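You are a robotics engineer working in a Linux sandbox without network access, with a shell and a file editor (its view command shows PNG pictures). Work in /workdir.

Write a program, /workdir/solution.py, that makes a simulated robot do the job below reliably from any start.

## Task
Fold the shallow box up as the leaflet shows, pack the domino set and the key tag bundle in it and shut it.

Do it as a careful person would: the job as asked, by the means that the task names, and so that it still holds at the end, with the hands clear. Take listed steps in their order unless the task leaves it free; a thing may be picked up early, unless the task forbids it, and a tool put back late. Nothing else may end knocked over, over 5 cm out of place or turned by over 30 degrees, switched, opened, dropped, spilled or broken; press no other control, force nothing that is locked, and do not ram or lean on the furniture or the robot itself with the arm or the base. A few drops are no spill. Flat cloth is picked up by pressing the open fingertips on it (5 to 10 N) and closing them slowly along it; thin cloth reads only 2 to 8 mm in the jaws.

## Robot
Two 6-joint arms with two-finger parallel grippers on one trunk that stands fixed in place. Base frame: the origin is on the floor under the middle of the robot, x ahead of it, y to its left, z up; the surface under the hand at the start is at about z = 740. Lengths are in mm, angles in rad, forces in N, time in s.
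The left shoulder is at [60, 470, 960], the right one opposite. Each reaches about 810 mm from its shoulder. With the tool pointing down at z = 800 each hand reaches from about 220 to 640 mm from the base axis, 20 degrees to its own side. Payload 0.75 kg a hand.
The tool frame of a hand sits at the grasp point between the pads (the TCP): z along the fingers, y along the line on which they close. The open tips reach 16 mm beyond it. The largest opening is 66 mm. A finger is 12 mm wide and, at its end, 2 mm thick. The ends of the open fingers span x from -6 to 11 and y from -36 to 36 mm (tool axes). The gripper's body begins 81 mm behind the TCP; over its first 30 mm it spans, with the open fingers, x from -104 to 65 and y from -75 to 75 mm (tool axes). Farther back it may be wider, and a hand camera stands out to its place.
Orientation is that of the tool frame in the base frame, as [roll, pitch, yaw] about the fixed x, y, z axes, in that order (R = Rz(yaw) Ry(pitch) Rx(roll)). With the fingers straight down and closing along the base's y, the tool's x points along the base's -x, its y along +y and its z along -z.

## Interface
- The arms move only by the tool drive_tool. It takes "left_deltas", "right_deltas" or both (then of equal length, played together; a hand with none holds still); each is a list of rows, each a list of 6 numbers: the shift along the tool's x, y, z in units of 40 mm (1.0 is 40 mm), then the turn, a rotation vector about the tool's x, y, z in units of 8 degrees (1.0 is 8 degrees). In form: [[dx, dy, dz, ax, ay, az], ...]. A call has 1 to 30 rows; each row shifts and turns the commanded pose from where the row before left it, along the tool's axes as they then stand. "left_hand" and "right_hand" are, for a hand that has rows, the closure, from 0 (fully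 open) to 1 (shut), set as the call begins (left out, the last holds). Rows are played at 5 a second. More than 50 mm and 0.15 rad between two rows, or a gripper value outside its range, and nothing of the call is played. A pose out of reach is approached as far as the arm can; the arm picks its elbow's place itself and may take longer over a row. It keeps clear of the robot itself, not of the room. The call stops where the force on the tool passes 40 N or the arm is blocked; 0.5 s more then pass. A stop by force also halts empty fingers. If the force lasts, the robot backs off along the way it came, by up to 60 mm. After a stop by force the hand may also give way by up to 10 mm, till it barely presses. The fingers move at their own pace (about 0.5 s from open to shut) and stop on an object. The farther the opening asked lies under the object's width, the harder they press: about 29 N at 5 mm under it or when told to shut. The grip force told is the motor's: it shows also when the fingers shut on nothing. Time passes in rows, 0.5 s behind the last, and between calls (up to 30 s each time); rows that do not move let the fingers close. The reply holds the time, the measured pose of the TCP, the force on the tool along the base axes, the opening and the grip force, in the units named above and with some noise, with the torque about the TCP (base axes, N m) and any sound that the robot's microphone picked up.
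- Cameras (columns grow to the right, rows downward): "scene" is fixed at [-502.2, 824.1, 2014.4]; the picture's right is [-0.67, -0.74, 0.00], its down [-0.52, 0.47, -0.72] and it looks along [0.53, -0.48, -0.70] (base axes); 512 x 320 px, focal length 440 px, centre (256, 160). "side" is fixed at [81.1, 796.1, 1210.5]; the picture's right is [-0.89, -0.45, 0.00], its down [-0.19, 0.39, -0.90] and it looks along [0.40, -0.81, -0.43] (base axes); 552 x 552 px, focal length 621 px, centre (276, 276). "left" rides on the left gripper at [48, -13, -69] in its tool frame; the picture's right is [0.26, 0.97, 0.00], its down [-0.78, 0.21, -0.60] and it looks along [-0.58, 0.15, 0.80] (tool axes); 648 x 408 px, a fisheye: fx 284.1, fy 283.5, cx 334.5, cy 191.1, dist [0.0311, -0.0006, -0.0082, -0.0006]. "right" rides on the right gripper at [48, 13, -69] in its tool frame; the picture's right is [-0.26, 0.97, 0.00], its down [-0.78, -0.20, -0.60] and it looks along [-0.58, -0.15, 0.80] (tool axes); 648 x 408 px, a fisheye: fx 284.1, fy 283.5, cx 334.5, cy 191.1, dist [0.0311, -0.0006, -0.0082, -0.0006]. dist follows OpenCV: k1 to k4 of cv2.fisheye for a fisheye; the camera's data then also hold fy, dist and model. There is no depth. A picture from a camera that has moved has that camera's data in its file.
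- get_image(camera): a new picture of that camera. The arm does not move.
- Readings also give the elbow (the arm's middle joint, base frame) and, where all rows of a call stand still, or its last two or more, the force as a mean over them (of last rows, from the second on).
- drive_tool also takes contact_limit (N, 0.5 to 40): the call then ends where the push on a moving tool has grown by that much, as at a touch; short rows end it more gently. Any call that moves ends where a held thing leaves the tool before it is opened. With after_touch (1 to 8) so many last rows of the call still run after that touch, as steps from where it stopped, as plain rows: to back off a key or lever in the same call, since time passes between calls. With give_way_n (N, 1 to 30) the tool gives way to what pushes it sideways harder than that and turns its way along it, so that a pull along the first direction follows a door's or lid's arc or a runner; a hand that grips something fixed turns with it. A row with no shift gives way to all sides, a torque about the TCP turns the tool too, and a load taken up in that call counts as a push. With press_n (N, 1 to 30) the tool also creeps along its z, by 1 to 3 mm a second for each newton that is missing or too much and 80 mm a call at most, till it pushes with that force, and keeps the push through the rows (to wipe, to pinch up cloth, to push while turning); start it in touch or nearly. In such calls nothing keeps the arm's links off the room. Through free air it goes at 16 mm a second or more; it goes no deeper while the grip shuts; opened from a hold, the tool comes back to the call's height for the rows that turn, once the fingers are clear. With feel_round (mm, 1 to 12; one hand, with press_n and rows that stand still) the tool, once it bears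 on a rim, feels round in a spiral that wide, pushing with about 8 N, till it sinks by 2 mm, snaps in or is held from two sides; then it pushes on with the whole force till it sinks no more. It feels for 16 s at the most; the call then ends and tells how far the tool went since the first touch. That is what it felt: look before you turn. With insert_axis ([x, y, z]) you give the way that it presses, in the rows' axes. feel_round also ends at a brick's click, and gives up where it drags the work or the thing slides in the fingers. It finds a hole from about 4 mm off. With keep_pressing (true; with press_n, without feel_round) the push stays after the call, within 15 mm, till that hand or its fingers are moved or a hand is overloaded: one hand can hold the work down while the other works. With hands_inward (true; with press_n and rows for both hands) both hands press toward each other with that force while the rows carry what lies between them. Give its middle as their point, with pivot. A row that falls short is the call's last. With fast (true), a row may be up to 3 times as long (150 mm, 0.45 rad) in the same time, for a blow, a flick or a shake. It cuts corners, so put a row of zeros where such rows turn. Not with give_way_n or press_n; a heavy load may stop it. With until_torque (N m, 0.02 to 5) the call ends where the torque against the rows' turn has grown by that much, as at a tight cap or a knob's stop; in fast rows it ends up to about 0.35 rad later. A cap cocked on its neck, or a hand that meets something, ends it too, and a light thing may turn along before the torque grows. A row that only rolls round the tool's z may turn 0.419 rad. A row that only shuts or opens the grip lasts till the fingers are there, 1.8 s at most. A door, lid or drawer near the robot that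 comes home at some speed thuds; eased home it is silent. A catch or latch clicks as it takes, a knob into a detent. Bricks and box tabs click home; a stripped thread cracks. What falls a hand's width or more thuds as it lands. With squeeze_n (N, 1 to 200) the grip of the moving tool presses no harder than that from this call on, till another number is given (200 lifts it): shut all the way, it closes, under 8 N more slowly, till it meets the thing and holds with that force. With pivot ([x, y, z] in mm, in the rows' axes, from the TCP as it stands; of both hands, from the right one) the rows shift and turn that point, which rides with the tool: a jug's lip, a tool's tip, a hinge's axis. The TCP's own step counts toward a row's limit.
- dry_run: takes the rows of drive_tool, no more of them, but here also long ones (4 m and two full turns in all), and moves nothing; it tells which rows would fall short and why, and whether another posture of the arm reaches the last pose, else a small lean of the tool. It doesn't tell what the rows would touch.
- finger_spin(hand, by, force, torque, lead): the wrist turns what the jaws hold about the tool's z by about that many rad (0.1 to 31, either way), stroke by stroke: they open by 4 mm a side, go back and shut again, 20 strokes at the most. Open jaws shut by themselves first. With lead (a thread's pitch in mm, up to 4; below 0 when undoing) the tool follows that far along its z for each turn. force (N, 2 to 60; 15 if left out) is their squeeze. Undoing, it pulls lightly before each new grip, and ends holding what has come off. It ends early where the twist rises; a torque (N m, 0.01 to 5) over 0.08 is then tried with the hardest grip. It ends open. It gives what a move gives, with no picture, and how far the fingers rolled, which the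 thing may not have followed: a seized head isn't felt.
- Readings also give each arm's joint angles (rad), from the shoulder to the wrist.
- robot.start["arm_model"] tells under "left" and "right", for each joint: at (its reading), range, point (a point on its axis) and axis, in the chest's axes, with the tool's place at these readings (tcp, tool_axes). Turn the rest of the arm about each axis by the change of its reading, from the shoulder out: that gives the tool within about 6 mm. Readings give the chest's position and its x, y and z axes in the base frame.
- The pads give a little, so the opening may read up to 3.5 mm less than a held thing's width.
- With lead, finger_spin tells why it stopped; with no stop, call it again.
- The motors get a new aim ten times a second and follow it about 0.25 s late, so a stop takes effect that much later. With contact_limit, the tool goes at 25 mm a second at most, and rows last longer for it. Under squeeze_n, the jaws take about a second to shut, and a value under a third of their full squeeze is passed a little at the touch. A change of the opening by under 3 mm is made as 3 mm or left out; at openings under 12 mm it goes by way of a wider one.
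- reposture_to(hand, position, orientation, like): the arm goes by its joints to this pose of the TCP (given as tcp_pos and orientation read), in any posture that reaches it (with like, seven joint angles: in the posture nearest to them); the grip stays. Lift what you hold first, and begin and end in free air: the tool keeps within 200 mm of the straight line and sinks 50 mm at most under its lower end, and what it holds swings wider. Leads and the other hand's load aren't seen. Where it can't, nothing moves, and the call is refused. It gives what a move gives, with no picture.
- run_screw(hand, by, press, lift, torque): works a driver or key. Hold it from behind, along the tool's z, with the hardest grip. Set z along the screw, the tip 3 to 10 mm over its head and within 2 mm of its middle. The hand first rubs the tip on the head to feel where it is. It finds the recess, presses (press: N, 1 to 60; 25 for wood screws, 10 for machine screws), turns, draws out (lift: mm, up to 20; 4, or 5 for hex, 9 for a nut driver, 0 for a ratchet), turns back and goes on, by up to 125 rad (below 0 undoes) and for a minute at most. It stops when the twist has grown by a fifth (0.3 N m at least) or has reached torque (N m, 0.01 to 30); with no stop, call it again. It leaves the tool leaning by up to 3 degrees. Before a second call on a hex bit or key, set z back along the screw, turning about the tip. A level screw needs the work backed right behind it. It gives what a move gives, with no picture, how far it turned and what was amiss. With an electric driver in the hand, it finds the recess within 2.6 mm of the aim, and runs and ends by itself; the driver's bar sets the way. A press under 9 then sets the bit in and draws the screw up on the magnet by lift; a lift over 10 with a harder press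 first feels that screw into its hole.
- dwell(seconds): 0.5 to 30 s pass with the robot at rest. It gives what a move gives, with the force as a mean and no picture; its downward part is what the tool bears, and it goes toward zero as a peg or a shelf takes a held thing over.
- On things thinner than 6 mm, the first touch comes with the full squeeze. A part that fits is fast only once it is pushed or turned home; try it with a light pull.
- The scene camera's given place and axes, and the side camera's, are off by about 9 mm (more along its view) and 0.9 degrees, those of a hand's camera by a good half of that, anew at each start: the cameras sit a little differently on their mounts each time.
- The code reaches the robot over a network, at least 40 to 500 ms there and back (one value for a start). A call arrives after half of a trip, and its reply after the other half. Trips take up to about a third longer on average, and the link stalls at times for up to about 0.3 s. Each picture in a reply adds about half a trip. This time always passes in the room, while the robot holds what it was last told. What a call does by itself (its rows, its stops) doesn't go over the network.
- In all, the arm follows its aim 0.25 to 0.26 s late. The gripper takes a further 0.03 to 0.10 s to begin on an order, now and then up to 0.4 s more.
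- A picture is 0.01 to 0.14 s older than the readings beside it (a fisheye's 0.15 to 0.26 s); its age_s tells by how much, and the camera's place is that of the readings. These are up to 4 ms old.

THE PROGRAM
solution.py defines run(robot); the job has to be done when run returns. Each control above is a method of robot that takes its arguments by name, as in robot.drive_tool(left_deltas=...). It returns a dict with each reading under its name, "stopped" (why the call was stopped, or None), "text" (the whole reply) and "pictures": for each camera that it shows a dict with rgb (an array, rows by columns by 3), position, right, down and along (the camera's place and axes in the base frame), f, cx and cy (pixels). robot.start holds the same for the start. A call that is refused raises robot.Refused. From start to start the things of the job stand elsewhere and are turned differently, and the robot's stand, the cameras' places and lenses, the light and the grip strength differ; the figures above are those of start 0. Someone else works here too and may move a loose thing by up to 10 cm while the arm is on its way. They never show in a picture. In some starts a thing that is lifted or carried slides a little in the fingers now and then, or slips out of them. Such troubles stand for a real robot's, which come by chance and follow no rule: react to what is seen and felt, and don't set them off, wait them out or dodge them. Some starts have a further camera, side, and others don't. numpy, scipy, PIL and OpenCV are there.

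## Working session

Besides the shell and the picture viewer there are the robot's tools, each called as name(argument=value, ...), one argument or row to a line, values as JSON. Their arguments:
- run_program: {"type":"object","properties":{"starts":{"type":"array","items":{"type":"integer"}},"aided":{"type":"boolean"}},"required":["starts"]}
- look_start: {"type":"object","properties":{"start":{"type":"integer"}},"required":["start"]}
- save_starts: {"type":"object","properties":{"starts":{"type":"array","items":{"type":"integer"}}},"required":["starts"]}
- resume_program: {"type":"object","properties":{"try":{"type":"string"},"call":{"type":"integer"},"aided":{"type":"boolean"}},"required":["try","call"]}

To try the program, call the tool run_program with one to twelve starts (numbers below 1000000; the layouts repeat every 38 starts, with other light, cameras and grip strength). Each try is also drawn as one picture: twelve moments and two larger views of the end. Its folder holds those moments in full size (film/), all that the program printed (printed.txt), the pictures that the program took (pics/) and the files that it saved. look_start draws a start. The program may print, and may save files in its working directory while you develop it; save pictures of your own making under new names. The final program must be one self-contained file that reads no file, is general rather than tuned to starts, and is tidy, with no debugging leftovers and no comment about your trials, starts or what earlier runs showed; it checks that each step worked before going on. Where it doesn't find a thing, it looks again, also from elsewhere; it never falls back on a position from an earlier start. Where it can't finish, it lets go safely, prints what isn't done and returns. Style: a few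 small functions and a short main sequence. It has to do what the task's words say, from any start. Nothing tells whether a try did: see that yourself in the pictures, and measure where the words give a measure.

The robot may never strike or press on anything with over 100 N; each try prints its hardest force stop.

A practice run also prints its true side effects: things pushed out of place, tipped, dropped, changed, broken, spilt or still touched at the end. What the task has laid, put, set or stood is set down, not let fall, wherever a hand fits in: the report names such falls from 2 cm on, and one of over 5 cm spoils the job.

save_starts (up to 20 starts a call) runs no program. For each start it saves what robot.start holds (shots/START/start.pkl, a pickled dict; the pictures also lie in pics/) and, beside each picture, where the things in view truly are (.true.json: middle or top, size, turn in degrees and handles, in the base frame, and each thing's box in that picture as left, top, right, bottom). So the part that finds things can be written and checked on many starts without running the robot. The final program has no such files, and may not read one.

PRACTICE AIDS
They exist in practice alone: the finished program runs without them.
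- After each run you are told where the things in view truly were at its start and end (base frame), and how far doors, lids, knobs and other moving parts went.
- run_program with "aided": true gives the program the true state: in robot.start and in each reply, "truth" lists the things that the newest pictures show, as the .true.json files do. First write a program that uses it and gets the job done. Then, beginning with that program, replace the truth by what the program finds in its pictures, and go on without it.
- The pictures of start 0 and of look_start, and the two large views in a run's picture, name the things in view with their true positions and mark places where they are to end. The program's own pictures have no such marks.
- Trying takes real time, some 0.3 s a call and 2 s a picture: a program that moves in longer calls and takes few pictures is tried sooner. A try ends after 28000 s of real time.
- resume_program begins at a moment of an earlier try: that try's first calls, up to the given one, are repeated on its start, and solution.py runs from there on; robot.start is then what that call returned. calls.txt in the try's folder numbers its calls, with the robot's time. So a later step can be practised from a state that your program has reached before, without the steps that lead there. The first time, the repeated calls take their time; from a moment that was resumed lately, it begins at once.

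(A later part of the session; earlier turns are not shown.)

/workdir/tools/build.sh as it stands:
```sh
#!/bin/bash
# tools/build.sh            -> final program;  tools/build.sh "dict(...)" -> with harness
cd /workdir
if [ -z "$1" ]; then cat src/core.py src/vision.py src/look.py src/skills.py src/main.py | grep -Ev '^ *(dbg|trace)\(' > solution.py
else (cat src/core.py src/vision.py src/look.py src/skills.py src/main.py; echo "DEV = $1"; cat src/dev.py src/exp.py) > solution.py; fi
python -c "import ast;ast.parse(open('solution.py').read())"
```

```bash
cd /workdir; cat src/skills.py
```

```text
# ---------------------------------------------------------------- working the card

class Hinge:
    """A crease as a hand works it: a point on it, the way its flap points when flat, and the flap's length."""

    def __init__(self, u, v, outward, length, z=CARD / 2):
        self.origin, self.outward, self.length, self.axis = vec(u, v, z), outward, length, np.cross(outward, Z)

    def turn(self, angle):
        return turn(self.axis, angle)

    def along(self, angle):
        return self.turn(angle) @ self.outward

    def point(self, r, angle, outside=0.0):
        return self.origin + r * self.along(angle) + outside * self.along(angle - 90)

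    def angle(self, p):
        """How far the flap is folded if p lies on its outer face."""
        across, up = (p - self.origin) @ -self.outward, p[2] - self.origin[2]
        return 180 - np.degrees(np.arctan2(up, across) - np.arcsin(1.5 / max(np.hypot(up, across), 2)))


CREASES = {'inner': Hinge(0, -138.4, -V, 47.1), 'flap': Hinge(0, 284.6, V, 40.4),
           **{('side', s): Hinge(76.5 * s, -58, s * U, 49.8) for s in (1, -1)},
           **{('wing', s): Hinge(72 * s, 235, s * U, 41.3) for s in (1, -1)}}


def corner_towards(R, direction):
    """The end of the shut fingertips' edge that lies towards a direction."""
    return vec(8 if R[:, 0] @ direction > 0 else -5, 0, 16)


def pin(arm, box, force=21):
    """Pin the base or the lid to the table with shut fingers, the hand leaning out of the other one's way."""
    u, v, towards = (0, 64, -90) if arm is arm.rig.back else (-15, 155, 80)
    way = box.way((u, v, CARD), tool(0, 40, towards), tip())
    if arm.push[2] > 1 - force or np.linalg.norm(arm.where() - way.p) > 12:
        rest(arm.other)
        arm.hover(way, grip=0)
        arm.press(way, force)


def prise(arm, box, hinge, yaw, most):
    """Break a flat crease: one fingertip pins the card behind it, the other takes the flap's edge and tips it up.

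    Both tips hold by friction alone, and the outer one only if it reaches right down to the table. The hand
    leans over in stages, up to `most` degrees. Tells how far it got, and whether the flap stayed on the finger."""
    length, inward, anchor = hinge.length, -hinge.outward, hinge.point(-10, 0, -1.5)
    width, lean, p = length + 16, -5.0, anchor.copy()

    def way(F):
        return box.way(p, hinge.turn(lean) @ tool(yaw), finger(tool(yaw), inward, width + 2), F)

    def bear(push=0, weight=22, **jaws):
        arm.go(way(push * inward - (weight + 2) * Z), swing=2, **jaws)
        p[2] -= np.clip(weight - arm.force[2], -10, 5) / 10
        trace(f'{arm.width - length:.1f}/{arm.force[2]:.0f}' if jaws else f'{arm.torque @ box.axes @ hinge.axis / -arm.force[2]:.0f}')

    def rock(step):
        """Lean until the weight is on the inner tip or, leaning back, on the outer one."""
        nonlocal lean
        while -7 < lean < 1 and np.sign(step) * arm.torque @ box.axes @ hinge.axis > -12 * arm.force[2]:
            lean += step
            bear()
    arm.hover(way(0 * Z), grip=width)
    arm.press(way(0 * Z), 20)
    p = box.local(arm.target())
    rock(0.35)
    p[:2], width = anchor[:2], length + 9
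    bear(grip=length - 4, squeeze=10, hold=6)
    width = arm.width
    bear(grip=width + 1, hold=3)
    rock(-0.3)
    bear(4, 23, grip=width - 4, squeeze=10, hold=5)
    width, p[:2] = arm.width, box.local(arm.where(finger(tool(yaw), inward, arm.width + 2)))[:2]
    trace(f'b{(hinge.origin - p) @ hinge.outward:.1f} |')
    for lean, squeeze, weight in ((3, 9, 25), (9, 10, 26), (14, 10, 27), (19, 10, 27), (24, 10, 27), (30, 9, 26),
                                  (38, 8, 24), (45, 7, 22)):
        before = arm.width
        bear(4, weight, grip=length - 3.5, squeeze=squeeze)
        held = lean < 5 or arm.width > before - 3.3
        at_crease = arm.width < length + (lean - 36) / 10
        if not held or at_crease or lean >= most:
            break
    arm.rig.wait(3)
    dbg(f'prise {lean}', arm)
    reached, lean, p = lean, min(lean, 24), box.local(arm.where())
    arm.go(Way(arm.where(), None, None, -15 * Z), grip=width + 3, hold=2)
    arm.go(way(-8 * Z), squeeze=200, hold=1)
    if reached > 30 and not held:      # the inner tip may be stuck in the crease: lever it out against the flap
        width = 20
        arm.go(way(-6 * Z), grip=width, hold=2)
        while lean > -16 and arm.reaches(way(0 * Z)):
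            lean -= 2
            bear(0, 13)
    arm.rise(80)
    return reached, held


def sweep(arm, box, hinge, end):
    """Lift a broken flap by its edge with shut fingers, push it over to an angle and hold it there to set."""
    length, (yaw, tilt, stiffness) = hinge.length, (0, 0, 1) if end > 140 else (90, 20, 0.5)
    at, hard = corner_towards(tool(yaw), -hinge.outward), end > 160      # the ears make a side hard to press down

    def way(angle, down=0):
        R = hinge.turn(-tilt * np.clip((150 - angle) / 60, 0, 1)) @ tool(yaw)
        torque, depth = (22 + angle) * stiffness, np.interp(angle, (0, 30, 110, 140), (8, 11, 9, 8 if hard else 10))
        if angle < 100 - tilt:
            pull = torque / length * hinge.along(angle + 90) - 3 * np.cos(np.radians(angle)) * hinge.along(angle)
            return box.way(hinge.point(length, angle, 1.5) + depth * hinge.turn(10) @ R[:, 2], R, at, pull)
        pull = torque / (length - depth) * hinge.along(angle + 90)
        return box.way(hinge.point(length - depth, angle, 1.5), R, at, pull + down * hinge.along(255))
    first = box.local(way(18).p)
    first[2] = max(first[2], 6)
    start = first + 8 * hinge.outward
    arm.hover(way(18)._replace(p=box.world(start)), grip=0)
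    arm.go(box.way(start + 12 * Z))
    angles = np.linspace(24, min(end, 150), (min(end, 150) - 18) // 6)
    arm.go(box.way(start), box.way(first), *map(way, angles), step=8, hold=1)
    for down in range(4, 25, 4) if hard else [0]:
        arm.go(way(end, down), step=5, hold=1)
        trace(f'{hinge.angle(box.local(arm.where())):.0f}/{arm.force[2]:.0f}')
        if hinge.angle(box.local(arm.where())) > end - 5 or arm.force[2] > 27:
            break
    arm.rig.wait(10)
    reached = hinge.angle(box.local(arm.where())) > end - 12
    dbg('swept', arm)
    arm.go(*(box.way(hinge.point(length - 6, angle, 1.5), F=(angle - 90) / 20 * hinge.along(angle + 90))
             for angle in np.linspace(end - 10, 95, 5)),
           box.way(hinge.point(length - 6, min(76, end * 0.5), 3)),
           box.way(hinge.point(length + 45, min(84, end * 0.55), 8)))
    return reached


def twist_ear(arm, box, s):
    """Pinch a front ear and twist it well past square, keeping its side upright."""
    def way(angle, side=91, height=21):
        lean, twist = turn(V, s * (90 - side)), turn(Z, -s * angle)
        p = vec(76.5 * s, -78.2, 1.5) + lean @ (twist @ (-36 * V) + height * Z)
        return box.way(p, lean @ twist @ tool(90 * s), tip())
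    start = max(-25, box.angles['front ear', s])
    arm.hover(way(start, 94), grip=58)
    arm.go(way(start, 94))
    arm.go(grip=0, hold=2)
    dbg('ear', arm)
    check(1 < arm.width < 6, 'the ear is not between the fingers')
    arm.go(*map(way, np.linspace(start, 152, 24)), swing=8, hold=1)
    arm.rig.wait(8)
    dbg('twisted', arm)
    arm.go(*map(way, np.linspace(152, 90, 9)), swing=8)
    arm.go(way(90), way(90), way(90, height=80), grip=22)


FRONT = Hinge(0, -81.6, -V, 49.9)


def on_inner_wall(r, wall, top, inner):
    """A point on the inner wall's outer face; its angle and that of the wall's top count from the front wall."""
    return FRONT.point(49.9, wall) + 6.9 * FRONT.along(wall + top) + FRONT.point(r, wall + inner, 1.5) - FRONT.origin


def lift_front(arm, box, width):
    """Raise the front wall by the inner wall's edge, the jaws opening on the way."""
    def way(wall, width=0):
        inner = min(15 + 0.67 * wall, 42)
        tilt, depth = np.interp(wall + inner, (15, 88, 132), (-30, -25, 0)), np.interp(wall, (0, 30, 90), (6, 12, 16))
        R = FRONT.turn(tilt) @ tool()
        at_edge = on_inner_wall(47.1, wall, inner / 2, inner) + depth * FRONT.along(tilt - 63) + 2 * FRONT.along(tilt)
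        on_face = on_inner_wall(47.1 - depth, wall, inner / 2, inner) + 2 * FRONT.along(wall + inner - 90)
        pull = (0.5 + wall / 60) * FRONT.along(wall + 90) - 2 * np.cos(np.radians(wall)) * FRONT.along(wall)
        blend = np.clip((wall + inner - tilt - 117) / 10, 0, 1)
        return box.way(at_edge + blend * (on_face - at_edge), R, finger(R, V, width), pull)
    start = box.local(way(0).p) - 8 * V
    arm.hover(way(0)._replace(p=box.world(start)), grip=0)
    arm.go(box.way(start + 10 * Z))
    arm.go(box.way(start), way(0), step=5)
    arm.go(*map(way, range(3, 61, 3)))
    arm.go(*(way(wall, width) for wall in range(63, 91, 3)), grip=width)


def roll_top(arm, box):
    """Roll the wall's top over the ears, pressing close to its crease so that this is the one that gives."""
    width = 26
    lift_front(arm, box, width)
    dbg('wall up', arm)
    inner, outer = (finger(tool(), side, width) for side in (V, -V))
    arm.go(*(box.way(on_inner_wall(32, 90, 16, angle), FRONT.turn(1.25 * (45 - angle)) @ tool(), inner,
                     4 * FRONT.along(angle + 180)) for angle in (50, 55, 60, 65)), hold=1)
    for top, angle, tilt, F in ((20, 65, -33, (0, 5, -13)), (45, 90, -22, (0, 5, -13)), (70, 115, -10, (0, 3, -12)),
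                                (92, 132, 0, (0, 1, -11))):
        arm.go(box.way(on_inner_wall(10, 90, top, angle), FRONT.turn(tilt) @ tool(), outer, F), step=3, swing=4, hold=1)
    arm.rig.wait(8)
    dbg('rolled', arm)
    arm.go(box.way(on_inner_wall(11, 90, 60, 95)), box.way((0, -85, 110)), step=12)


def tuck_inner_wall(arm, box):
    """Stand the front wall up with one finger, fold the inner wall down with the other and pinch them together."""
    def way(p, tilt, width, F=(0, 0, 0)):
        return box.way(p, FRONT.turn(tilt) @ tool(), finger(tool(), -V, width), F)
    start = FRONT.point(40, 40, 5)
    arm.hover(way(start - 55 * V, -40, OPEN), grip=OPEN)
    arm.go(way(start, -40, OPEN))
    arm.go(*(way(FRONT.point(40, wall, 1.5), -40, OPEN, max(0, wall - 50) / 10 * FRONT.along(wall + 90))
             for wall in range(45, 91, 9)), hold=1)
    for width, tilt, z, down in ((55, -40, 41, 0), (45, -32, 41, 0), (42, -14, 37, 2), (38, 0, 32, 2), (33, 0, 20, 4),
                                 (33, 0, 9, 3), (25, 0, 9, 1), (17, 0, 9, 1)):
        arm.go(way((0, -83.1, z), tilt, width, (0, 1, -down)), grip=width, swing=4, step=5, hold=1)
    dbg('deep', arm)
    arm.go(way((0, -78.5, 11.5), 0, 0), grip=0, hold=3)      # the inner wall rises as it comes upright
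    dbg('pinched', arm)
    check(arm.width < 12, 'the inner wall does not fold down')
    for width, squeeze in ((0, 12), (10.5, 200), (0, 6)):      # the tabs find their slots as the pinch eases
        room = np.clip(box.local(arm.where())[2] - 7.5, 0, 1.5)
        arm.go(Way(arm.where() - room * Z, None, None, -6 * Z), grip=width, squeeze=squeeze, hold=5)
        if arm.rig.clicks:
            break
    arm.bear(0 * Z)
    arm.go(grip=24, squeeze=200, hold=1)
    arm.go(way((0, -78.5, 11), 0, 0), grip=40)
    arm.rise(100)


def press_top(arm, box):
    """Press the front wall's top until the tabs are home in their slots."""
    p = vec(0, -74, 53)
    arm.hover(box.way(p, tool(90), tip()), grip=0)
    arm.go(box.way(p + 8 * Z), box.way(p), step=8)
    for force in (6, 13, 20):
        arm.go(box.way(p - force / 8 * Z, F=-force * Z), hold=2)
    dbg('pressed', arm)
    arm.rise(100)


def clamp_front(arm, box):
    """Hold the box by its front wall."""
    p = vec(0, -78, 26)
    arm.hover(box.way(p, tool(), tip()), grip=36)
    arm.go(box.way(p))
    arm.go(grip=0, hold=3)
    dbg('clamp', arm)
    check(4 < arm.width < 14, 'the front wall is not between the fingers')
    arm.go(box.way(p, F=-10 * Z))


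def unclamp(arm, box):
    arm.go(box.way((0, -78, 28)), grip=30, hold=2)
    arm.rise(90)


def push_ear(arm, box, s):
    """Push a back ear round by its top edge, well past square."""
    hinge, R, at = vec(76.5 * s, 78.2, 49), tool(90, 18, -55), vec(2.5, 0, 2)

    def way(angle, force=0):
        along, ahead = turn(Z, s * angle) @ V, turn(Z, s * (angle + 90)) @ V
        return box.way(hinge + 36 * along - 10 * ahead, R, at, force * ahead)
    arm.hover(way(-66), grip=0, height=110)
    arm.go(way(-66))
    arm.go(*(way(angle, np.clip((angle + 50) / 25, 0, 2)) for angle in range(-56, 165, 10)), way(166, 3), hold=1)
    arm.rig.wait(9)
    dbg('pushed', arm)
    arm.go(*(way(angle, (angle - 90) / 35) for angle in range(150, 80, -15)), way(85))
    arm.rise(120)


# ---------------------------------------------------------------- the lid

BACK = Hinge(0, 81.6, V, 202)      # the back wall and the lid, taken as one flap
LID = Hinge(0, 81.6, V, 152.8, z=51.7)      # the lid on the upright back wall, shut at 180 degrees


def break_back(arm, box):
    """Lift the lid by its flap far enough for it to stay off the table."""
    def way(angle, lead=0, r=18):
        flap = angle + 66 + lead
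        return box.way(BACK.point(203, angle) + r * BACK.along(flap), BACK.turn(flap - 90) @ tool(), tip())
    arm.hover(way(0, r=90), grip=36)
    arm.go(way(0))
    arm.go(grip=0, hold=2)
    check(1 < arm.width < 6, 'the flap is not between the fingers')
    arm.go(*(way(angle, angle / 8) for angle in range(4, 49, 4)))
    arm.rig.wait(6)
    dbg('lifted', arm)
    arm.go(*(way(angle, angle / 8) for angle in (40, 33, 27, 20, 14)))
    arm.go(way(14, 2), way(14, 2), way(14, 2, 70), grip=30)


def swing_lid(rig, box):
    """Raise the back wall and swing the lid most of the way over, while the front hand keeps the box from sliding."""
    R = BACK.turn(-42) @ tool(90)
    at = corner_towards(R, -V)

    def rising(angle):
        depth, blend = np.interp(angle, (7, 50, 70), (20, 22, 35)), np.clip((angle - 60) / 10, 0, 1)
        at_edge, on_face = BACK.point(202, angle) + depth * BACK.along(-116), BACK.point(202 - depth, angle, 1.5)
        pull = 0.7 * BACK.along(angle + 90) - np.cos(np.radians(angle)) * BACK.along(angle)
        return box.way(at_edge + blend * (on_face - at_edge), R, at, pull)

    def falling(angle):
        r = 117 - 1.3 * max(0, angle - 25)
        return box.way(LID.point(r, 90 + angle, 1.5), R, at, 82 / r * LID.along(200 + 0.6 * angle))
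    start = box.local(rising(12).p) + 35 * V
    rig.back.go(box.way(box.local(rig.back.where()) + vec(0, 40, 10)), box.way(start + vec(0, 15, 60), R, at),
                box.way(start), grip=0, swing=8)
    rig.back.go(*map(rising, range(12, 61, 3)))
    dbg('60', rig.back)
    unclamp(rig.front, box)
    rig.front.go(box.way((0, -135, 80), tool(0, 48, 90)))
    rig.front.go(box.way((0, -110, 30)), box.way((0, -86, 30)), grip=0)
    rig.back.go(*map(rising, range(63, 91, 3)))
    rig.back.go(*map(falling, range(5, 66, 5)))
    dbg('65', rig.back, rig.front)
    check(rig.back.where()[2] - rig.back.target()[2] < 15, 'a wing has caught on a side')
    rig.front.go(box.way((0, -145, 40)), box.way((0, -150, 110)))


def tuck_flap(rig, box):
    """Cup the lid's front corner between the jaws, bend the flap in behind the front wall and lower the lid."""
    front, back, width = rig.front, rig.back, 58
    upper, lower = (finger(tool(), side, width) for side in (V, -V))

    def cup(gap, flap, outside=0, inward=0):
        p = LID.point(152.8, 180 - gap) + 24 * LID.along(180 - gap + flap) + (1.5 + outside) * LID.along(90 - gap + flap)
        tilt = np.degrees(np.arcsin((LID.point(0, 180 - gap, 1.5) - p) @ LID.along(90 - gap) / width)) - gap
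        return box.way(p + inward * V, LID.turn(tilt) @ tool(), lower, -0.4 * Z)
    first = cup(20, 64, outside=8)
    front.go(first._replace(p=first.p + 35 * Z, F=np.zeros(3)), first, grip=width)
    dbg('cup', front, back)
    back.go(box.way(box.local(back.where()) + vec(0, 10, 20)), *map(box.way, ((0, 105, 70), (0, 100, 32), (0, 85, 32))))
    back.go(box.way((0, 84, 32), F=-1.8 * V))
    inward = 5
    front.go(cup(20, 75, inward=1), cup(19, 92, inward=3), cup(18, 106, inward=inward), step=3, hold=1)
    for _ in range(6):
        short = box.local(back.where())[1] - 83.1 + box.local(cup(18, 106).p)[1] - box.local(front.where())[1]
        dbg(f'push {short:.1f}', front, back)
        if short < 1.2:
            break
        inward += 1.5 * short
        front.go(cup(18, 106, inward=inward), step=3, hold=1)
    front.go(cup(14, 106, inward=inward), cup(11, 105, inward=inward), step=3, hold=1)
    dbg('in', front, back)
    back.go(box.way((0, 84, 32), F=-0.5 * V))
    front.go(box.way(LID.point(124, 170, 1.5), None, upper, -0.5 * Z), step=4)
    dbg('free', front, back)
    for force in (1, 2, 3, 4, 5.5, 7, 9):
        front.go(box.way(LID.point(124, 180, 1.5), F=-force * Z), step=4, hold=1)
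        dbg(f'press {force}', front)
        if box.local(front.where())[2] < 52.5:
            break
    rig.wait(8)
    back.go(box.way((0, 95, 35)), box.way((0, 200, 150)))
    front.go(box.way(LID.point(124, 180, 8)), box.way((0, -60, 120)))
```

```bash
cd /workdir; cat src/main.py
```

```text
# ---------------------------------------------------------------- moving things

def stations(rig):
    """Where the box is to lie for its front, for its lid and for packing, so that all is in reach.

    The flaps on the near side lie either well on the table or well over its edge, where no finger catches on it."""
    x = np.clip(402, rig.edge + 86, rig.edge + 96) if rig.edge > 290 else max(410, rig.edge + 150)
    beyond = max(0, x - 400)
    return vec(x, -85 - 1.5 * beyond, 0), vec(x, -85 + 0.75 * beyond, 0), vec(400 + 0.9 * beyond, -20 + 0.3 * beyond, 0)


def touch(arm, box, end, force):
    """Press on the hand's end of the box, at a point that it can follow until the box lies at `end`."""
    leans = ((0, 25, 70), (0, 40, 55), (-40, 40, 55), (45, 25, 90))
    spots = (205, 245, 270) if arm.side > 0 else (-20, -50, -105)
    for v, (u, tilt, towards) in product(spots if box.angles['front'] else spots[::-1], leans):
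        p, R = vec(u, v, CARD), tool(0, tilt, -arm.side * towards)
        points = [frame.world(p) for frame in (box, end)]
        if all(arm.rig.over_table(q - 12 * U) and q[0] > 275 and arm.reaches(Way(q + z * Z, R, tip(), None))
               for q in points for z in (0, 90)):
            way = Way(points[0], R, tip(), 0 * Z)
            arm.hover(way, grip=0)
            arm.press(way, force)
            return p
    raise Failed('the box is out of reach')


def slide(arm, points, weight, pull):
    """Draw the card along with the pressing fingertip, which gives a little and bears less as the arm draws in."""
    flat, height = vec(1, 1, 0), arm.target() * Z
    headings = unit(np.diff([arm.target(), *points], axis=0) * flat)
    weight *= 1 + 0.2 * headings[0] @ unit((arm.shoulder - points[0]) * flat)
    arm.go(Way(arm.target(), None, None, pull * headings[0] - weight * Z),
           *(Way(p * flat + height + 2 * heading, None, None, pull * heading - weight * Z)
             for p, heading in zip(points, headings)), step=10)
    trace(f'w{weight:.0f} F{I(arm.force)} e{I((points[-1] - arm.where())[:2])}')
    arm.bear(-4 * Z)
    arm.rise(90)


def drag(rig, box, point, goal):
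    """Turn the box square about a fingertip of the front hand, then slide a point of it to a goal with that hand."""
    yaw = box.pose[2] if abs(box.pose[2]) < 2.5 else -np.sign(box.pose[2])
    end = Frame.through(point, goal, yaw)
    p = touch(rig.front, box, end, 8)
    if yaw != box.pose[2]:
        frames = [Frame.through(p, rig.front.where(), angle) for angle in np.linspace(box.pose[2], yaw, 7)]
        box.pose = frames[0].pose
        q = touch(rig.back, box, frames[-1], 16)
        slide(rig.back, [frame.world(q) for frame in frames[1:]], 20, 7)
        rest(rig.back)
    rig.front.bear(-16 * Z)
    slide(rig.front, [end.world(p)], 18, 4)
    box.pose = end.pose


def place(rig, box, station, arm):
    """Bring the box to one of its stations; what counts is the end that is worked on there."""
    point = (-58, 235, 0)[station] * V
    goal = Frame(*stations(rig)[station]).world(point)
    for _ in range(4):
        locate(arm, box)
        if np.all(abs(box.world(point) - goal) < (7, 10, 1)) and abs(box.pose[2]) < 4.5:
            return
        rest(*rig.arms)
        drag(rig, box, point, goal)
        rest(arm.other)
    raise Failed('the box does not slide into place')


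def holds(arm, name):
    return abs(arm.width - THINGS[name][1:]).min() < 6


def pick_up(arm, name, place, R):
    """Take a thing across its width and lift it."""
    arm.hover(place.way(12 * Z, R, tip()), grip=min(OPEN, THINGS[name][1] + 18))
    check(arm.lower(place.way(12 * Z), 20) < 6, f'the fingers do not pass the {name}')
    arm.go(grip=0, hold=3)
    dbg('grasp', arm)
    check(holds(arm, name), f'the {name} is not between the fingers')
    arm.rise(90)


def put_down(arm, name, place, R):
    """Carry the thing in the hand to a place and let go of it once it stands."""
    arm.go(place.way(90 * Z, R), swing=8, hold=1)
    check(holds(arm, name), f'the {name} has slipped out of the hand')
    check(arm.lower(place.way(10 * Z), 56) < 16, f'something lies under the {name}')
    dbg('down', arm)
    arm.go(grip=arm.width + 7, hold=2)
    arm.rise(100)


def move_thing(rig, name, source, goal):
    """Move a thing from one place to another; where that fails, it is put back."""
    arm = arm_for(rig, source)
    R = grasp_tool(arm, source)
    pick_up(arm, name, source, R)
    try:
        put_down(arm, name, goal, R)
        rig.things[name] = goal
    except Failed:
        arm.resync()
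        if holds(arm, name):
            arm.rise(90)
            put_down(arm, name, source, R)
        raise


# ---------------------------------------------------------------- the steps

def free_table(rig, box):
    """The part of the table that neither the box nor the hands will pass over."""
    first, _, last = stations(rig)
    seen = cv2.morphologyEx(np.uint8(table_map(rig)), cv2.MORPH_OPEN, np.ones((9, 9)))
    table, (x, y, _) = cv2.fillConvexPoly(seen, cv2.convexHull(cv2.findNonZero(seen)), 1), ROOM.points().T
    busy = np.uint8((abs(x - first[0]) < 150) & (y > first[1] - 235) & (y < last[1] + 360)).T
    for f in np.linspace(0, 1, 10):
        busy |= Box(*box.pose + f * (first - box.pose)).silhouette(vec(0, 0, 1e7), ROOM)
    return table & ~cv2.dilate(busy, np.ones((9, 9)))


def lay_ready(rig, box, name):
    """See that a thing to be packed lies out of the way and in easy reach."""
    free, (length, width, _), source = free_table(rig, box), THINGS[name], find_thing(rig, box, name)
    arm = arm_for(rig, source)
    outline = source.world([(u * length / 2, v * width / 2, 0) for u in (-1, 0, 1) for v in (-1, 1)])
    column, row = np.int32(ROOM.pixels(outline, vec(0, 0, 1e7))).T
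    dbg(f'{name} {source.pose} {free[row, column]}')
    if not free[row, column].all() or not np.allclose(grasp_tool(arm, source), GRASP):
        spots = ROOM.points()[cv2.erode(free, np.ones((39, 21))) > 0]
        spot = spots[np.linalg.norm(spots - vec(440, 430 * arm.side, TABLE), axis=1).argmin()]
        move_thing(rig, name, source, Frame(*spot[:2]))
    rest(arm)


def loosen(rig, box, name):
    """Break a flap's crease so that the flap stands off the table.

    A flap that hangs over the table's edge hardly shows its angle; then what the fingers felt decides."""
    hinge = CREASES[name]
    arm = rig.arms[int(hinge.origin[1] > 0)]
    place(rig, box, int(arm is rig.back), arm)
    box.expected = {name: 10}
    lean, held = prise(arm, box, hinge, -90 * arm.side * abs(hinge.outward[0]), 43 - 1.3 * box.angles[name])
    box.prised[name] += lean
    box.expected[name] = max(box.angles[name], lean / 4)
    if held and box.prised[name] >= 38:
        box.angles[name], box.expected[name] = 15, 25
    locate(arm, box)
    check(box.angles[name] > 14.5, 'the flap slipped off the finger')
    box.loose.add(name)


def raise_flap(rig, box, name):
    """Fold a side, a wing or the lid's flap so far over that it stays up."""
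    hinge = CREASES[name]
    arm = rig.arms[int(hinge.origin[1] > 0)]
    end, least = {'flap': (108, 50), ('wing', 1): (152, 88), ('wing', -1): (158, 88)}.get(name, (163, 88))
    ears = [('front ear', name[1]), ('back ear', name[1])] if arm is rig.front else []
    if name not in box.loose:
        loosen(rig, box, name)
    locate(arm, box)
    pin(arm.other, box)
    box.expected = {name: 0.6 * end, **dict.fromkeys(ears, -45)}
    reached = sweep(arm, box, hinge, end)
    locate(arm, box)
    if box.angles[name] < 35:
        box.loose.remove(name)
        box.angles.update(dict.fromkeys(ears, 0))
    check(reached and box.angles[name] > least, 'the flap does not stay up')


def fold_front_ear(rig, box, s):
    locate(rig.front, box)
    pin(rig.back, box)
    box.expected = {('side', s): 90, ('front ear', s): 87}
    twist_ear(rig.front, box, s)
    locate(rig.front, box)
    check(box.angles['front ear', s] > 65, 'the ear does not stay in')


def roll_front(rig, box):
    locate(rig.front, box)
    pin(rig.back, box)
    box.expected = {'front': 52, 'top': 54, 'inner': 22}
    roll_top(rig.front, box)
    locate(rig.front, box)
    check(box.angles['front'] > 35 and box.angles['top'] + box.angles['inner'] > 50, 'the front wall is not rolled over')


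def lock_front(rig, box):
    locate(rig.front, box)
    pin(rig.back, box)
    box.expected = {'front': 90, 'top': 90, 'inner': 90}
    if box.angles['front'] < 80 or not rig.clicks:
        tuck_inner_wall(rig.front, box)
    dbg('tucked')
    press_top(rig.front, box)
    locate(rig.front, box)
    check(box.angles['front'] > 80 and rig.clicks, 'the tabs are not in their slots')
    box.angles.update(front=90, top=90, inner=90)


def fold_back_ear(rig, box, s):
    place(rig, box, 2, rig.back)
    clamp_front(rig.front, box)
    box.expected = {('back ear', s): 103}
    push_ear(rig.back, box, s)
    unclamp(rig.front, box)
    locate(rig.back, box)
    check(box.angles['back ear', s] > 80, 'the ear does not stay in')


def pack(rig, box, name):
    """Lay a thing across the box, where it leaves room for the other one and for the lid's wings and flap."""
    width, in_front = THINGS[name][1], name == min(THINGS, key=lambda thing: rig.things[thing].pose[1])
    slot = vec(0, width / 2 - 46.5 if in_front else 54 - width / 2, CARD)
    place(rig, box, 2, rig.back)
    for _ in range(4):
        rest(*rig.arms)
        source = find_thing(rig, box, name)
        error = np.r_[(box.local(source.world(0 * Z)) - slot)[:2], (source.pose[2] - box.pose[2] + 90) % 180 - 90]
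        dbg(f'{name} off {error}')
        if np.all(abs(error) < (5, 7, 6)):
            return rest(*rig.arms)
        move_thing(rig, name, source, Frame(*box.world(slot)[:2], box.pose[2], CARD))
    raise Failed(f'the {name} does not lie in its place')


def shut_lid(rig, box):
    place(rig, box, 2, rig.back)
    clamp_front(rig.front, box)
    box.expected = {'back': 88, 'lid': 92}
    if box.angles['back'] < 25:
        break_back(rig.back, box)
    swing_lid(rig, box)
    tuck_flap(rig, box)
    rest(*rig.arms)
    rig.wait(10)
    locate(rig.front, box)
    check(box.angles['back'] + box.angles['lid'] > 172, 'the lid does not stay shut')


STEPS = [
    *((f'lay the {name} ready', lay_ready, name) for name in THINGS),
    *(('break the creases of the tray', loosen, name) for name in (('side', 1), ('side', -1), 'inner')),
    *(('raise the sides', raise_flap, ('side', s)) for s in (1, -1)),
    *(('fold the front ears in', fold_front_ear, s) for s in (1, -1)),
    ('roll the front wall over', roll_front),
    ('lock the front wall', lock_front),
    *(('break the creases of the lid', loosen, name) for name in (('wing', 1), ('wing', -1), 'flap')),
    *(('raise the wings and the flap', raise_flap, name) for name in (('wing', 1), ('wing', -1), 'flap')),
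    *(('fold the back ears in', fold_back_ear, s) for s in (1, -1)),
    *((f'pack the {name}', pack, name) for name in THINGS),
    ('shut the lid', shut_lid)]


# ---------------------------------------------------------------- the whole job

def let_go(rig):
    """Ease off, open the fingers a little and take both hands away."""
    for arm in rig.arms:
        arm.resync()
    for arm in rig.arms:
        with suppress(Failed):
            arm.go(grip=arm.width + 12 * (arm.width > 1), squeeze=200, hold=3)
            rest(arm)


def attempt(rig, step, *arguments, tries=12):
    """Do a step, again if need be."""
    for _ in range(tries):
        try:
            return step(rig, *arguments)
        except (Failed, ValueError, cv2.error) as trouble:
            reason = trouble
            print(f'{step.__name__}: {trouble}')
            dbg(f'RETRY {trouble}', *rig.arms)
            let_go(rig)
    raise Failed(reason)


def run(robot):
    rig, done = Rig(robot), 0
    try:
        box = attempt(rig, survey, tries=2)
        for done, (_, step, *arguments) in enumerate(STEPS):
            attempt(rig, step, box, *arguments)
    except Failed as trouble:
        print(f'Stopped: {trouble}. Not done:', ', '.join(dict.fromkeys(step[0] for step in STEPS[done:])))
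    else:
        rest(*rig.arms)
        print('The box is folded, packed and shut.')
```

```bash
cd /workdir; cp -r src src_106b; tools/build.sh; awk 'length>122' solution.py | wc -l; grep -nE 'dbg|trace\(' solution.py | head; wc -l solution.py
```

```text
0
1359 solution.py
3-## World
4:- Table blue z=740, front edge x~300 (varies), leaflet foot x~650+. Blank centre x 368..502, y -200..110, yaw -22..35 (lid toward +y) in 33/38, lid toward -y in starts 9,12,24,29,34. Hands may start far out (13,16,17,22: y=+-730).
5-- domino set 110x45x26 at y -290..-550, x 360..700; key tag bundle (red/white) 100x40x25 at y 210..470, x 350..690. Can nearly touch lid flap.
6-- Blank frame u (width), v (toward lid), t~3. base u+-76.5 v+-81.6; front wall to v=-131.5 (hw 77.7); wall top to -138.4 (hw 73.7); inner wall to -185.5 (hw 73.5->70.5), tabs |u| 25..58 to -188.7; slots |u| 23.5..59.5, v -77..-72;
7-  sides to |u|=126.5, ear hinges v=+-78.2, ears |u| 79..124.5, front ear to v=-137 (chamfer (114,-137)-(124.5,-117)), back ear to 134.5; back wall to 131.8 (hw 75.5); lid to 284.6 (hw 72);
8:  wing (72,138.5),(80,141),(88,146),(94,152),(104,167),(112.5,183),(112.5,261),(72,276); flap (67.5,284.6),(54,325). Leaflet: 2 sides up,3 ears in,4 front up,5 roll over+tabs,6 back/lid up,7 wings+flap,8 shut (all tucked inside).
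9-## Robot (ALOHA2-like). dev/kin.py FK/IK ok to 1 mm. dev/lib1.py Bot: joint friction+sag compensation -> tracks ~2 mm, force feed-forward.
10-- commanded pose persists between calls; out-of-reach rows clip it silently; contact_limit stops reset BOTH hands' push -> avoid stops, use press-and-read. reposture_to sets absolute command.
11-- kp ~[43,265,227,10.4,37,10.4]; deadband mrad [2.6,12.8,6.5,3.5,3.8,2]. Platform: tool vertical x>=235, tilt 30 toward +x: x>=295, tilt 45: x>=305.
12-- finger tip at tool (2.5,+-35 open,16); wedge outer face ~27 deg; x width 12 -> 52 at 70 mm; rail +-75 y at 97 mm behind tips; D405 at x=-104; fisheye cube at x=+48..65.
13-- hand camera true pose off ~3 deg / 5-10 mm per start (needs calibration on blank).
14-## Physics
--
```

```bash
cd /workdir; cat src/vision.py
```

```text
# ---------------------------------------------------------------- the box

CARD = 3.0
THINGS = {'domino set': vec(110, 45, 26), 'key tag bundle': vec(100, 40, 25)}
Panel = namedtuple('Panel', 'parent crease outward corners')


def blank():
    """The panels of the flat blank, parents first. Paired ones carry the sign of their u."""
    def whole(*half):
        return [*half, *((-u, v) for u, v in reversed(half))]
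    panels = {
        'base': Panel(None, (0, 0), V, whole((76.5, -81.6), (76.5, 81.6))),
        'front': Panel('base', (0, -81.6), -V, whole((77.7, -131.5), (77.7, -81.6))),
        'top': Panel('front', (0, -131.5), -V, whole((73.7, -138.4), (73.7, -131.5))),
        'inner': Panel('top', (0, -138.4), -V, whole((25, -185.5), (28, -188.7), (55, -188.7), (58, -185.5),
                                                     (70.5, -185.5), (73.5, -138.4))),
        'back': Panel('base', (0, 81.6), V, whole((75.5, 81.6), (75.5, 131.8))),
        'lid': Panel('back', (0, 131.8), V, whole((72, 131.8), (72, 284.6))),
        'flap': Panel('lid', (0, 284.6), V, whole((67.5, 284.6), (54, 325)))}
    for s in (1, -1):
        def half(*corners):
            return [(s * u, v) for u, v in corners][::s]
        panels['side', s] = Panel('base', (76.5 * s, 0), s * U, half(
            (76.5, -78.2), (126.3, -78.2), (126.3, 78.2), (76.5, 78.2)))
        panels['front ear', s] = Panel(('side', s), (0, -78.2), -V, half(
            (79, -137.3), (114, -137.3), (124.5, -117), (124.5, -78.2), (79, -78.2)))
        panels['back ear', s] = Panel(('side', s), (0, 78.2), V, half(
            (79, 78.2), (124.5, 78.2), (124.5, 116), (115, 135.6), (79, 135.6)))
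        panels['wing', s] = Panel('lid', (72 * s, 0), s * U, half(
            (72, 138.5), (80, 141), (88, 146), (94, 152), (104, 167), (113.3, 183), (113.3, 261), (72, 277)))
    return panels


def rim(corners):
    """Points along an outline on the card's two faces, and the outward direction at each."""
    points, normals = [], []
    for a, b in zip(np.array(corners, float), np.roll(corners, -1, 0)):
        length = np.linalg.norm(b - a)
        for d in np.arange(2.5, length - 2, 4):
            points.append([[*a + (b - a) * d / length, z] for z in (0, CARD)])
            normals.append([(b - a)[1] / length, (a - b)[0] / length, 0])
    return np.array(points), np.array(normals)


PANELS = blank()
RIMS = {name: rim(panel.corners) for name, panel in PANELS.items()}


class Box(Frame):
    """Where the box lies and how far each of its creases is folded."""

    def __init__(self, *pose):
        super().__init__(*pose)
        self.angles = dict.fromkeys(PANELS, 0.0)
        self.expected = {}                          # the angles that the work since the last look should have given
        self.prised = dict.fromkeys(PANELS, 0)      # how far each flap has been tipped up, all tries added
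        self.loose = set()                          # the creases that have been broken

    def placements(self):
        placed = {None: (self.axes, self.world(np.zeros(3)))}
        for name, panel in PANELS.items():
            (R, t), crease = placed[panel.parent], vec(*panel.crease, CARD / 2)
            fold = R @ turn((panel.outward[1], -panel.outward[0], 0), self.angles[name])
            placed[name] = fold, t + (R - fold) @ crease
        return [(name, *placed[name]) for name in PANELS]

    def edges(self):
        """Points on the panels' edges, with the directions outward and along the edge."""
        parts = [(RIMS[name][0] @ R.T + t, RIMS[name][1] @ R.T, np.cross(Z, RIMS[name][1]) @ R.T)
                 for name, R, t in self.placements()]
        return [np.concatenate(part) for part in zip(*parts)]

    def silhouette(self, eye, grid):
        """The part of the table that the box hides from an eye."""
        mask = np.zeros(grid.shape, np.uint8)
        for name, R, t in self.placements():
            corners = np.array([(u, v, z) for u, v in PANELS[name].corners for z in (0, CARD)]) @ R.T + t
            cv2.fillConvexPoly(mask, cv2.convexHull(np.int32(grid.pixels(corners, eye) * 16)), 1, shift=4)
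        return mask


# ---------------------------------------------------------------- seeing

class Grid:
    """A map of the table: rows along x, columns along y."""

    def __init__(self, centre, half, cell):
        self.corner, self.cell = np.subtract(centre[:2], half), cell
        self.shape = tuple(int(2 * h / cell) + 1 for h in half)

    def points(self, height=0):
        xy = np.moveaxis(np.indices(self.shape), 0, -1) * self.cell + self.corner
        return np.dstack([xy, np.full(self.shape, TABLE + height)])

    def pixels(self, points, eye):
        """Column and row of the places that lie behind the points, seen from the eye."""
        scale = (eye[2] - TABLE) / np.maximum(eye[2] - points[..., 2:], 10)
        return ((eye[:2] + (points[..., :2] - eye[:2]) * scale - self.corner) / self.cell)[..., ::-1]


ROOM = Grid((500, 0), (340, 700), 4)


class View:
    """A hand camera's picture. Its pixels are sorted by their colour relative to the blue table's."""

    def __init__(self, arm, joints, picture):
        self.arm, self.joints, self.lens = arm, joints, picture
        rgb = cv2.GaussianBlur(picture['rgb'].astype(np.float32), (0, 0), 0.8) + 4
        log = np.log(rgb)
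        colour = np.dstack([log[..., 0] - log[..., 1], log[..., 1] - log[..., 2], log.max(2)])
        blue = (log[..., 2] - log[..., 0] > 0.2) & (rgb.max(2) > 70)
        check(blue.sum() > 2000, 'the table is not in view')
        red, yellow, light = np.moveaxis(colour - np.median(colour[blue], 0), 2, 0)
        self.table = (red + yellow < 0.3) & (light > -0.9)
        self.card = (red + yellow > 0.74) & (red < 0.8) & (light > -1.0)
        self.colours = {'domino set': (yellow - 0.6 * red > 0.31) & (abs(red - 0.4) < 0.2) & (light > -0.6),
                        'key tag bundle': (red > 0.9) & (light > -0.8)}
        self.warmth = rgb[..., 0] - rgb[..., 2]

    @classmethod
    def take(cls, arm):
        arm.rig.wait(0.5)
        return cls(arm, arm.joints, arm.rig.robot.get_image(camera=arm.name)['pictures'][arm.name])

    @property
    def camera(self):
        return self.arm.camera(self.joints)

    def sample(self, image, points, camera=None):
        """What an image of this view holds at an array of points in the room."""
        (eye, axes), lens = camera or self.camera, self.lens
        x, y, z = np.moveaxis((points - eye) @ axes, -1, 0)
        r = np.hypot(x, y) + 1e-9
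        angle = np.minimum(np.arctan2(r, z), 1.4)
        scale = angle * np.polyval([*lens['dist'][::-1], 1], angle ** 2) / r
        return cv2.remap(np.float32(image), np.float32(lens['f'] * x * scale + lens['cx']),
                         np.float32(lens['fy'] * y * scale + lens['cy']), cv2.INTER_LINEAR)

    def table_outline(self, grid):
        """A map of where the table is: within what shows of it, or where it is known to be."""
        solid = cv2.erode(np.uint8(self.sample(self.table, grid.points()) > 0.9), np.ones((3, 3)), iterations=2)
        if solid.any():
            cv2.fillConvexPoly(solid, cv2.convexHull(cv2.findNonZero(solid)), 1)
        return solid | self.arm.rig.over_table(grid.points())

    def evidence(self, grid):
        """A map with 1 where card shows within the table's outline, -1 where the table shows, else 0."""
        table, card = (self.sample(image, grid.points()) for image in (self.table, self.card))
        return card * self.table_outline(grid) - table

    def search(self, box, shift, swing, step=4):
        """Put the box where its silhouette agrees best with the picture, within a shift and swing of its place."""
        evidence, found = cv2.copyMakeBorder(self.evidence(ROOM), 85, 85, 85, 85, cv2.BORDER_CONSTANT), []
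        near = np.uint8(np.linalg.norm(ROOM.points()[..., :2] - box.pose[:2], axis=2) < shift)
        for box.pose[2] in box.pose[2] + np.arange(-swing, swing + 1, step):
            shape = box.silhouette(self.camera[0], Grid(box.pose, (340, 340), ROOM.cell))
            _, score, _, at = cv2.minMaxLoc(cv2.matchTemplate(evidence, np.float32(shape), cv2.TM_CCORR), near)
            found.append((score, *ROOM.corner + vec(*at[::-1]) * ROOM.cell, box.pose[2]))
        box.pose = vec(*max(found)[1:])

    def scan(self, box):
        """Set the worked creases to what agrees best with the picture, between their former and expected angles."""
        grid, before, expected = Grid(box.pose, (260, 380), 2), dict(box.angles), box.expected
        evidence, eye = self.evidence(grid), self.camera[0]

        def score(angles):
            box.angles.update(angles)
            return (box.silhouette(eye, grid) * evidence).sum() - 0.6 * sum(abs(angles[n] - expected[n]) for n in angles)
        for names in (expected, *([name] for name in expected)):
            choices = [{n: before[n] + f * (expected[n] - before[n]) for n in names} for f in np.linspace(0, 1, 12)]
            box.angles.update(max(choices, key=score))

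    def fit(self, box):
        """Fit the box's place and angles to its outline. Tells whether they agree."""
        names = [name for name in PANELS if name in box.expected or box.angles[name]]

        def residuals(x):
            box.pose = x[:3]
            box.angles.update(zip(names, x[3:]))
            return misses(box.edges()[0][index], planes, camera)
        x = prior = np.r_[box.pose, [box.angles[name] for name in names]]
        camera, spread = self.camera, np.r_[30, 30, 10, [12 if name in box.expected else 1.5 for name in names]]
        for reach in (14, 8, 4, 3):
            index, planes, share = self.match(box, reach)
            x = robust_fit(residuals, x, spread, reach / 4, prior)
            residuals(x)
        return share > 0.75 and len(planes) > 50

    def find(self, name, size, floor):
        """The place of a thing to be packed, its u along its length, or None; and whether its top has that size.

        Side faces may add to the patch of its colour, but only towards the camera."""
        grid = Grid((500, 0), (280, 680), 2)
        mask = np.uint8(self.sample(self.colours[name], grid.points(floor + size[2])) > 0.5)
        mask = cv2.morphologyEx(mask, cv2.MORPH_CLOSE, np.ones((5, 5))) * self.table_outline(grid)
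        mask = cv2.morphologyEx(mask, cv2.MORPH_OPEN, np.ones((7, 7)))
        points = grid.points()[..., :2]
        middle = points.reshape(-1, 2)[cv2.GaussianBlur(np.float32(mask), (0, 0), 15).argmax()]
        points = points[(mask > 0) & (np.linalg.norm(points - middle, axis=2) < 90)]
        if len(points) < 120:
            return None, False
        centre, sides, yaw = cv2.minAreaRect(np.float32(points))
        place = Frame(*centre, (yaw + 90 * (sides[0] > sides[1])) % 180 - 90, floor)
        eye, excess = place.local(self.camera[0]), np.sort(sides)[::-1] + 2 - size[:2]
        flanks = size[2] / eye[2] * np.maximum(abs(eye[:2]) - size[:2] / 2, 0)
        place.pose[:2] -= place.axes[:2, :2] @ (np.sign(eye[:2]) * np.clip(excess, 0, flanks) / 2)
        return place, np.all((-8 < excess) & (excess < 8 + flanks))

    def match(self, box, reach, camera=None):
        """Find the box's outline against the table, up to reach mm from where it should be.

        Gives the edge points found, the plane of sight that each lies in (camera axes) and the share found."""
        eye, axes = camera or self.camera
        points, outward, along = box.edges()
        normals = unit(np.cross(points[:, 0] - eye, along))
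        normals *= np.sign((normals * outward).sum(1, keepdims=True))
        face = ((points[:, 1] - points[:, 0]) * normals).sum(1) > 0
        points, grid = points[np.arange(len(face)), face * 1], Grid(box.pose, (400, 400), 1)
        column, row = np.clip(np.rint(grid.pixels(points + 3 * normals, eye)), 0, 800).astype(int).T
        index = np.flatnonzero(box.silhouette(eye, grid)[row, column] == 0)
        steps = np.arange(-reach - 3, reach + 3.1, 0.5)
        lines = points[index, None] + normals[index, None] * steps[:, None]
        card, table, warmth = (self.sample(image, lines, (eye, axes)) for image in (self.card, self.table, self.warmth))
        drop = (warmth[:, 4:-8] - warmth[:, 8:-4]) * (card[:, :-12] > 0.5) * (table[:, 12:] > 0.5)
        seen = drop.max(1) > 4
        wrong = (table.min(1) > 0.5) | (card.min(1) > 0.5) & self.arm.rig.over_table(lines[:, -1])
        rays = lines[np.arange(len(index)), drop.argmax(1) + 6] - eye
        planes = unit(np.cross(rays, along[index])) * 200 / np.linalg.norm(rays, axis=1, keepdims=True)
        return (index[seen], face[index][seen] * 1), planes[seen] @ axes, seen.sum() / max((seen | wrong).sum(), 1)


def misses(points, planes, camera):
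    """How far points lie off their planes of sight, as if seen from 200 mm."""
    return ((points - camera[0]) @ camera[1] * planes).sum(1)


def robust_fit(residuals, x, spread, scale, prior=None):
    """Gauss-Newton with Cauchy weights; x is drawn towards the prior by its spread."""
    prior = x if prior is None else prior
    for _ in range(4):
        r = residuals(x)
        J = np.array([residuals(x + d) - r for d in np.eye(len(x)) * 0.01]).T * 100
        weighted = J.T * 0.1 / (1 + (r / scale) ** 2)
        x = x - np.linalg.solve(weighted @ J + np.diag(spread ** -2.0), weighted @ r + (x - prior) / spread ** 2)
    return x


def align(view, box):
    """Match the flat blank in a view whose camera is not calibrated yet."""
    box, x = Box(*box.pose), np.zeros(6)
    view.search(box, 70, 12)
    points, (eye, axes) = box.edges()[0], view.camera

    def camera(x):
        return eye + x[:3], turn(x[3:]) @ axes
    for reach in (20, 12, 8, 5, 3, 3):
        index, planes, share = view.match(box, reach, camera(x))
        x = robust_fit(lambda x: misses(points[index], planes, camera(x)), x, vec(30, 30, 10, 5, 5, 5), reach / 4, 0 * x)
    return (view, index, planes) if share > 0.8 and len(planes) > 80 else None


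def calibrate(rig, box, matches):
    """Fit both arms' errors and the blank's place to all matches. Gives each view's typical miss."""
    def residuals(x):
        box.pose, rig.front.errors, rig.back.errors = x[:3], x[3:18], x[18:]
        points = box.edges()[0]
        return [misses(points[index], planes, view.camera) for view, index, planes in matches]
    x = prior = np.r_[box.pose, np.zeros(30)]
    spread = np.r_[50, 50, 10, ([1, 1, 1, 2, 2, 3] + [4] * 3 + [0.5] * 3 + [1.5] * 3) * 2]
    for scale in (20, 5, 1.5):
        x = robust_fit(lambda x: np.concatenate(residuals(x)), x, spread, scale, prior)
    return np.array([np.median(abs(r)) for r in residuals(x)])
```

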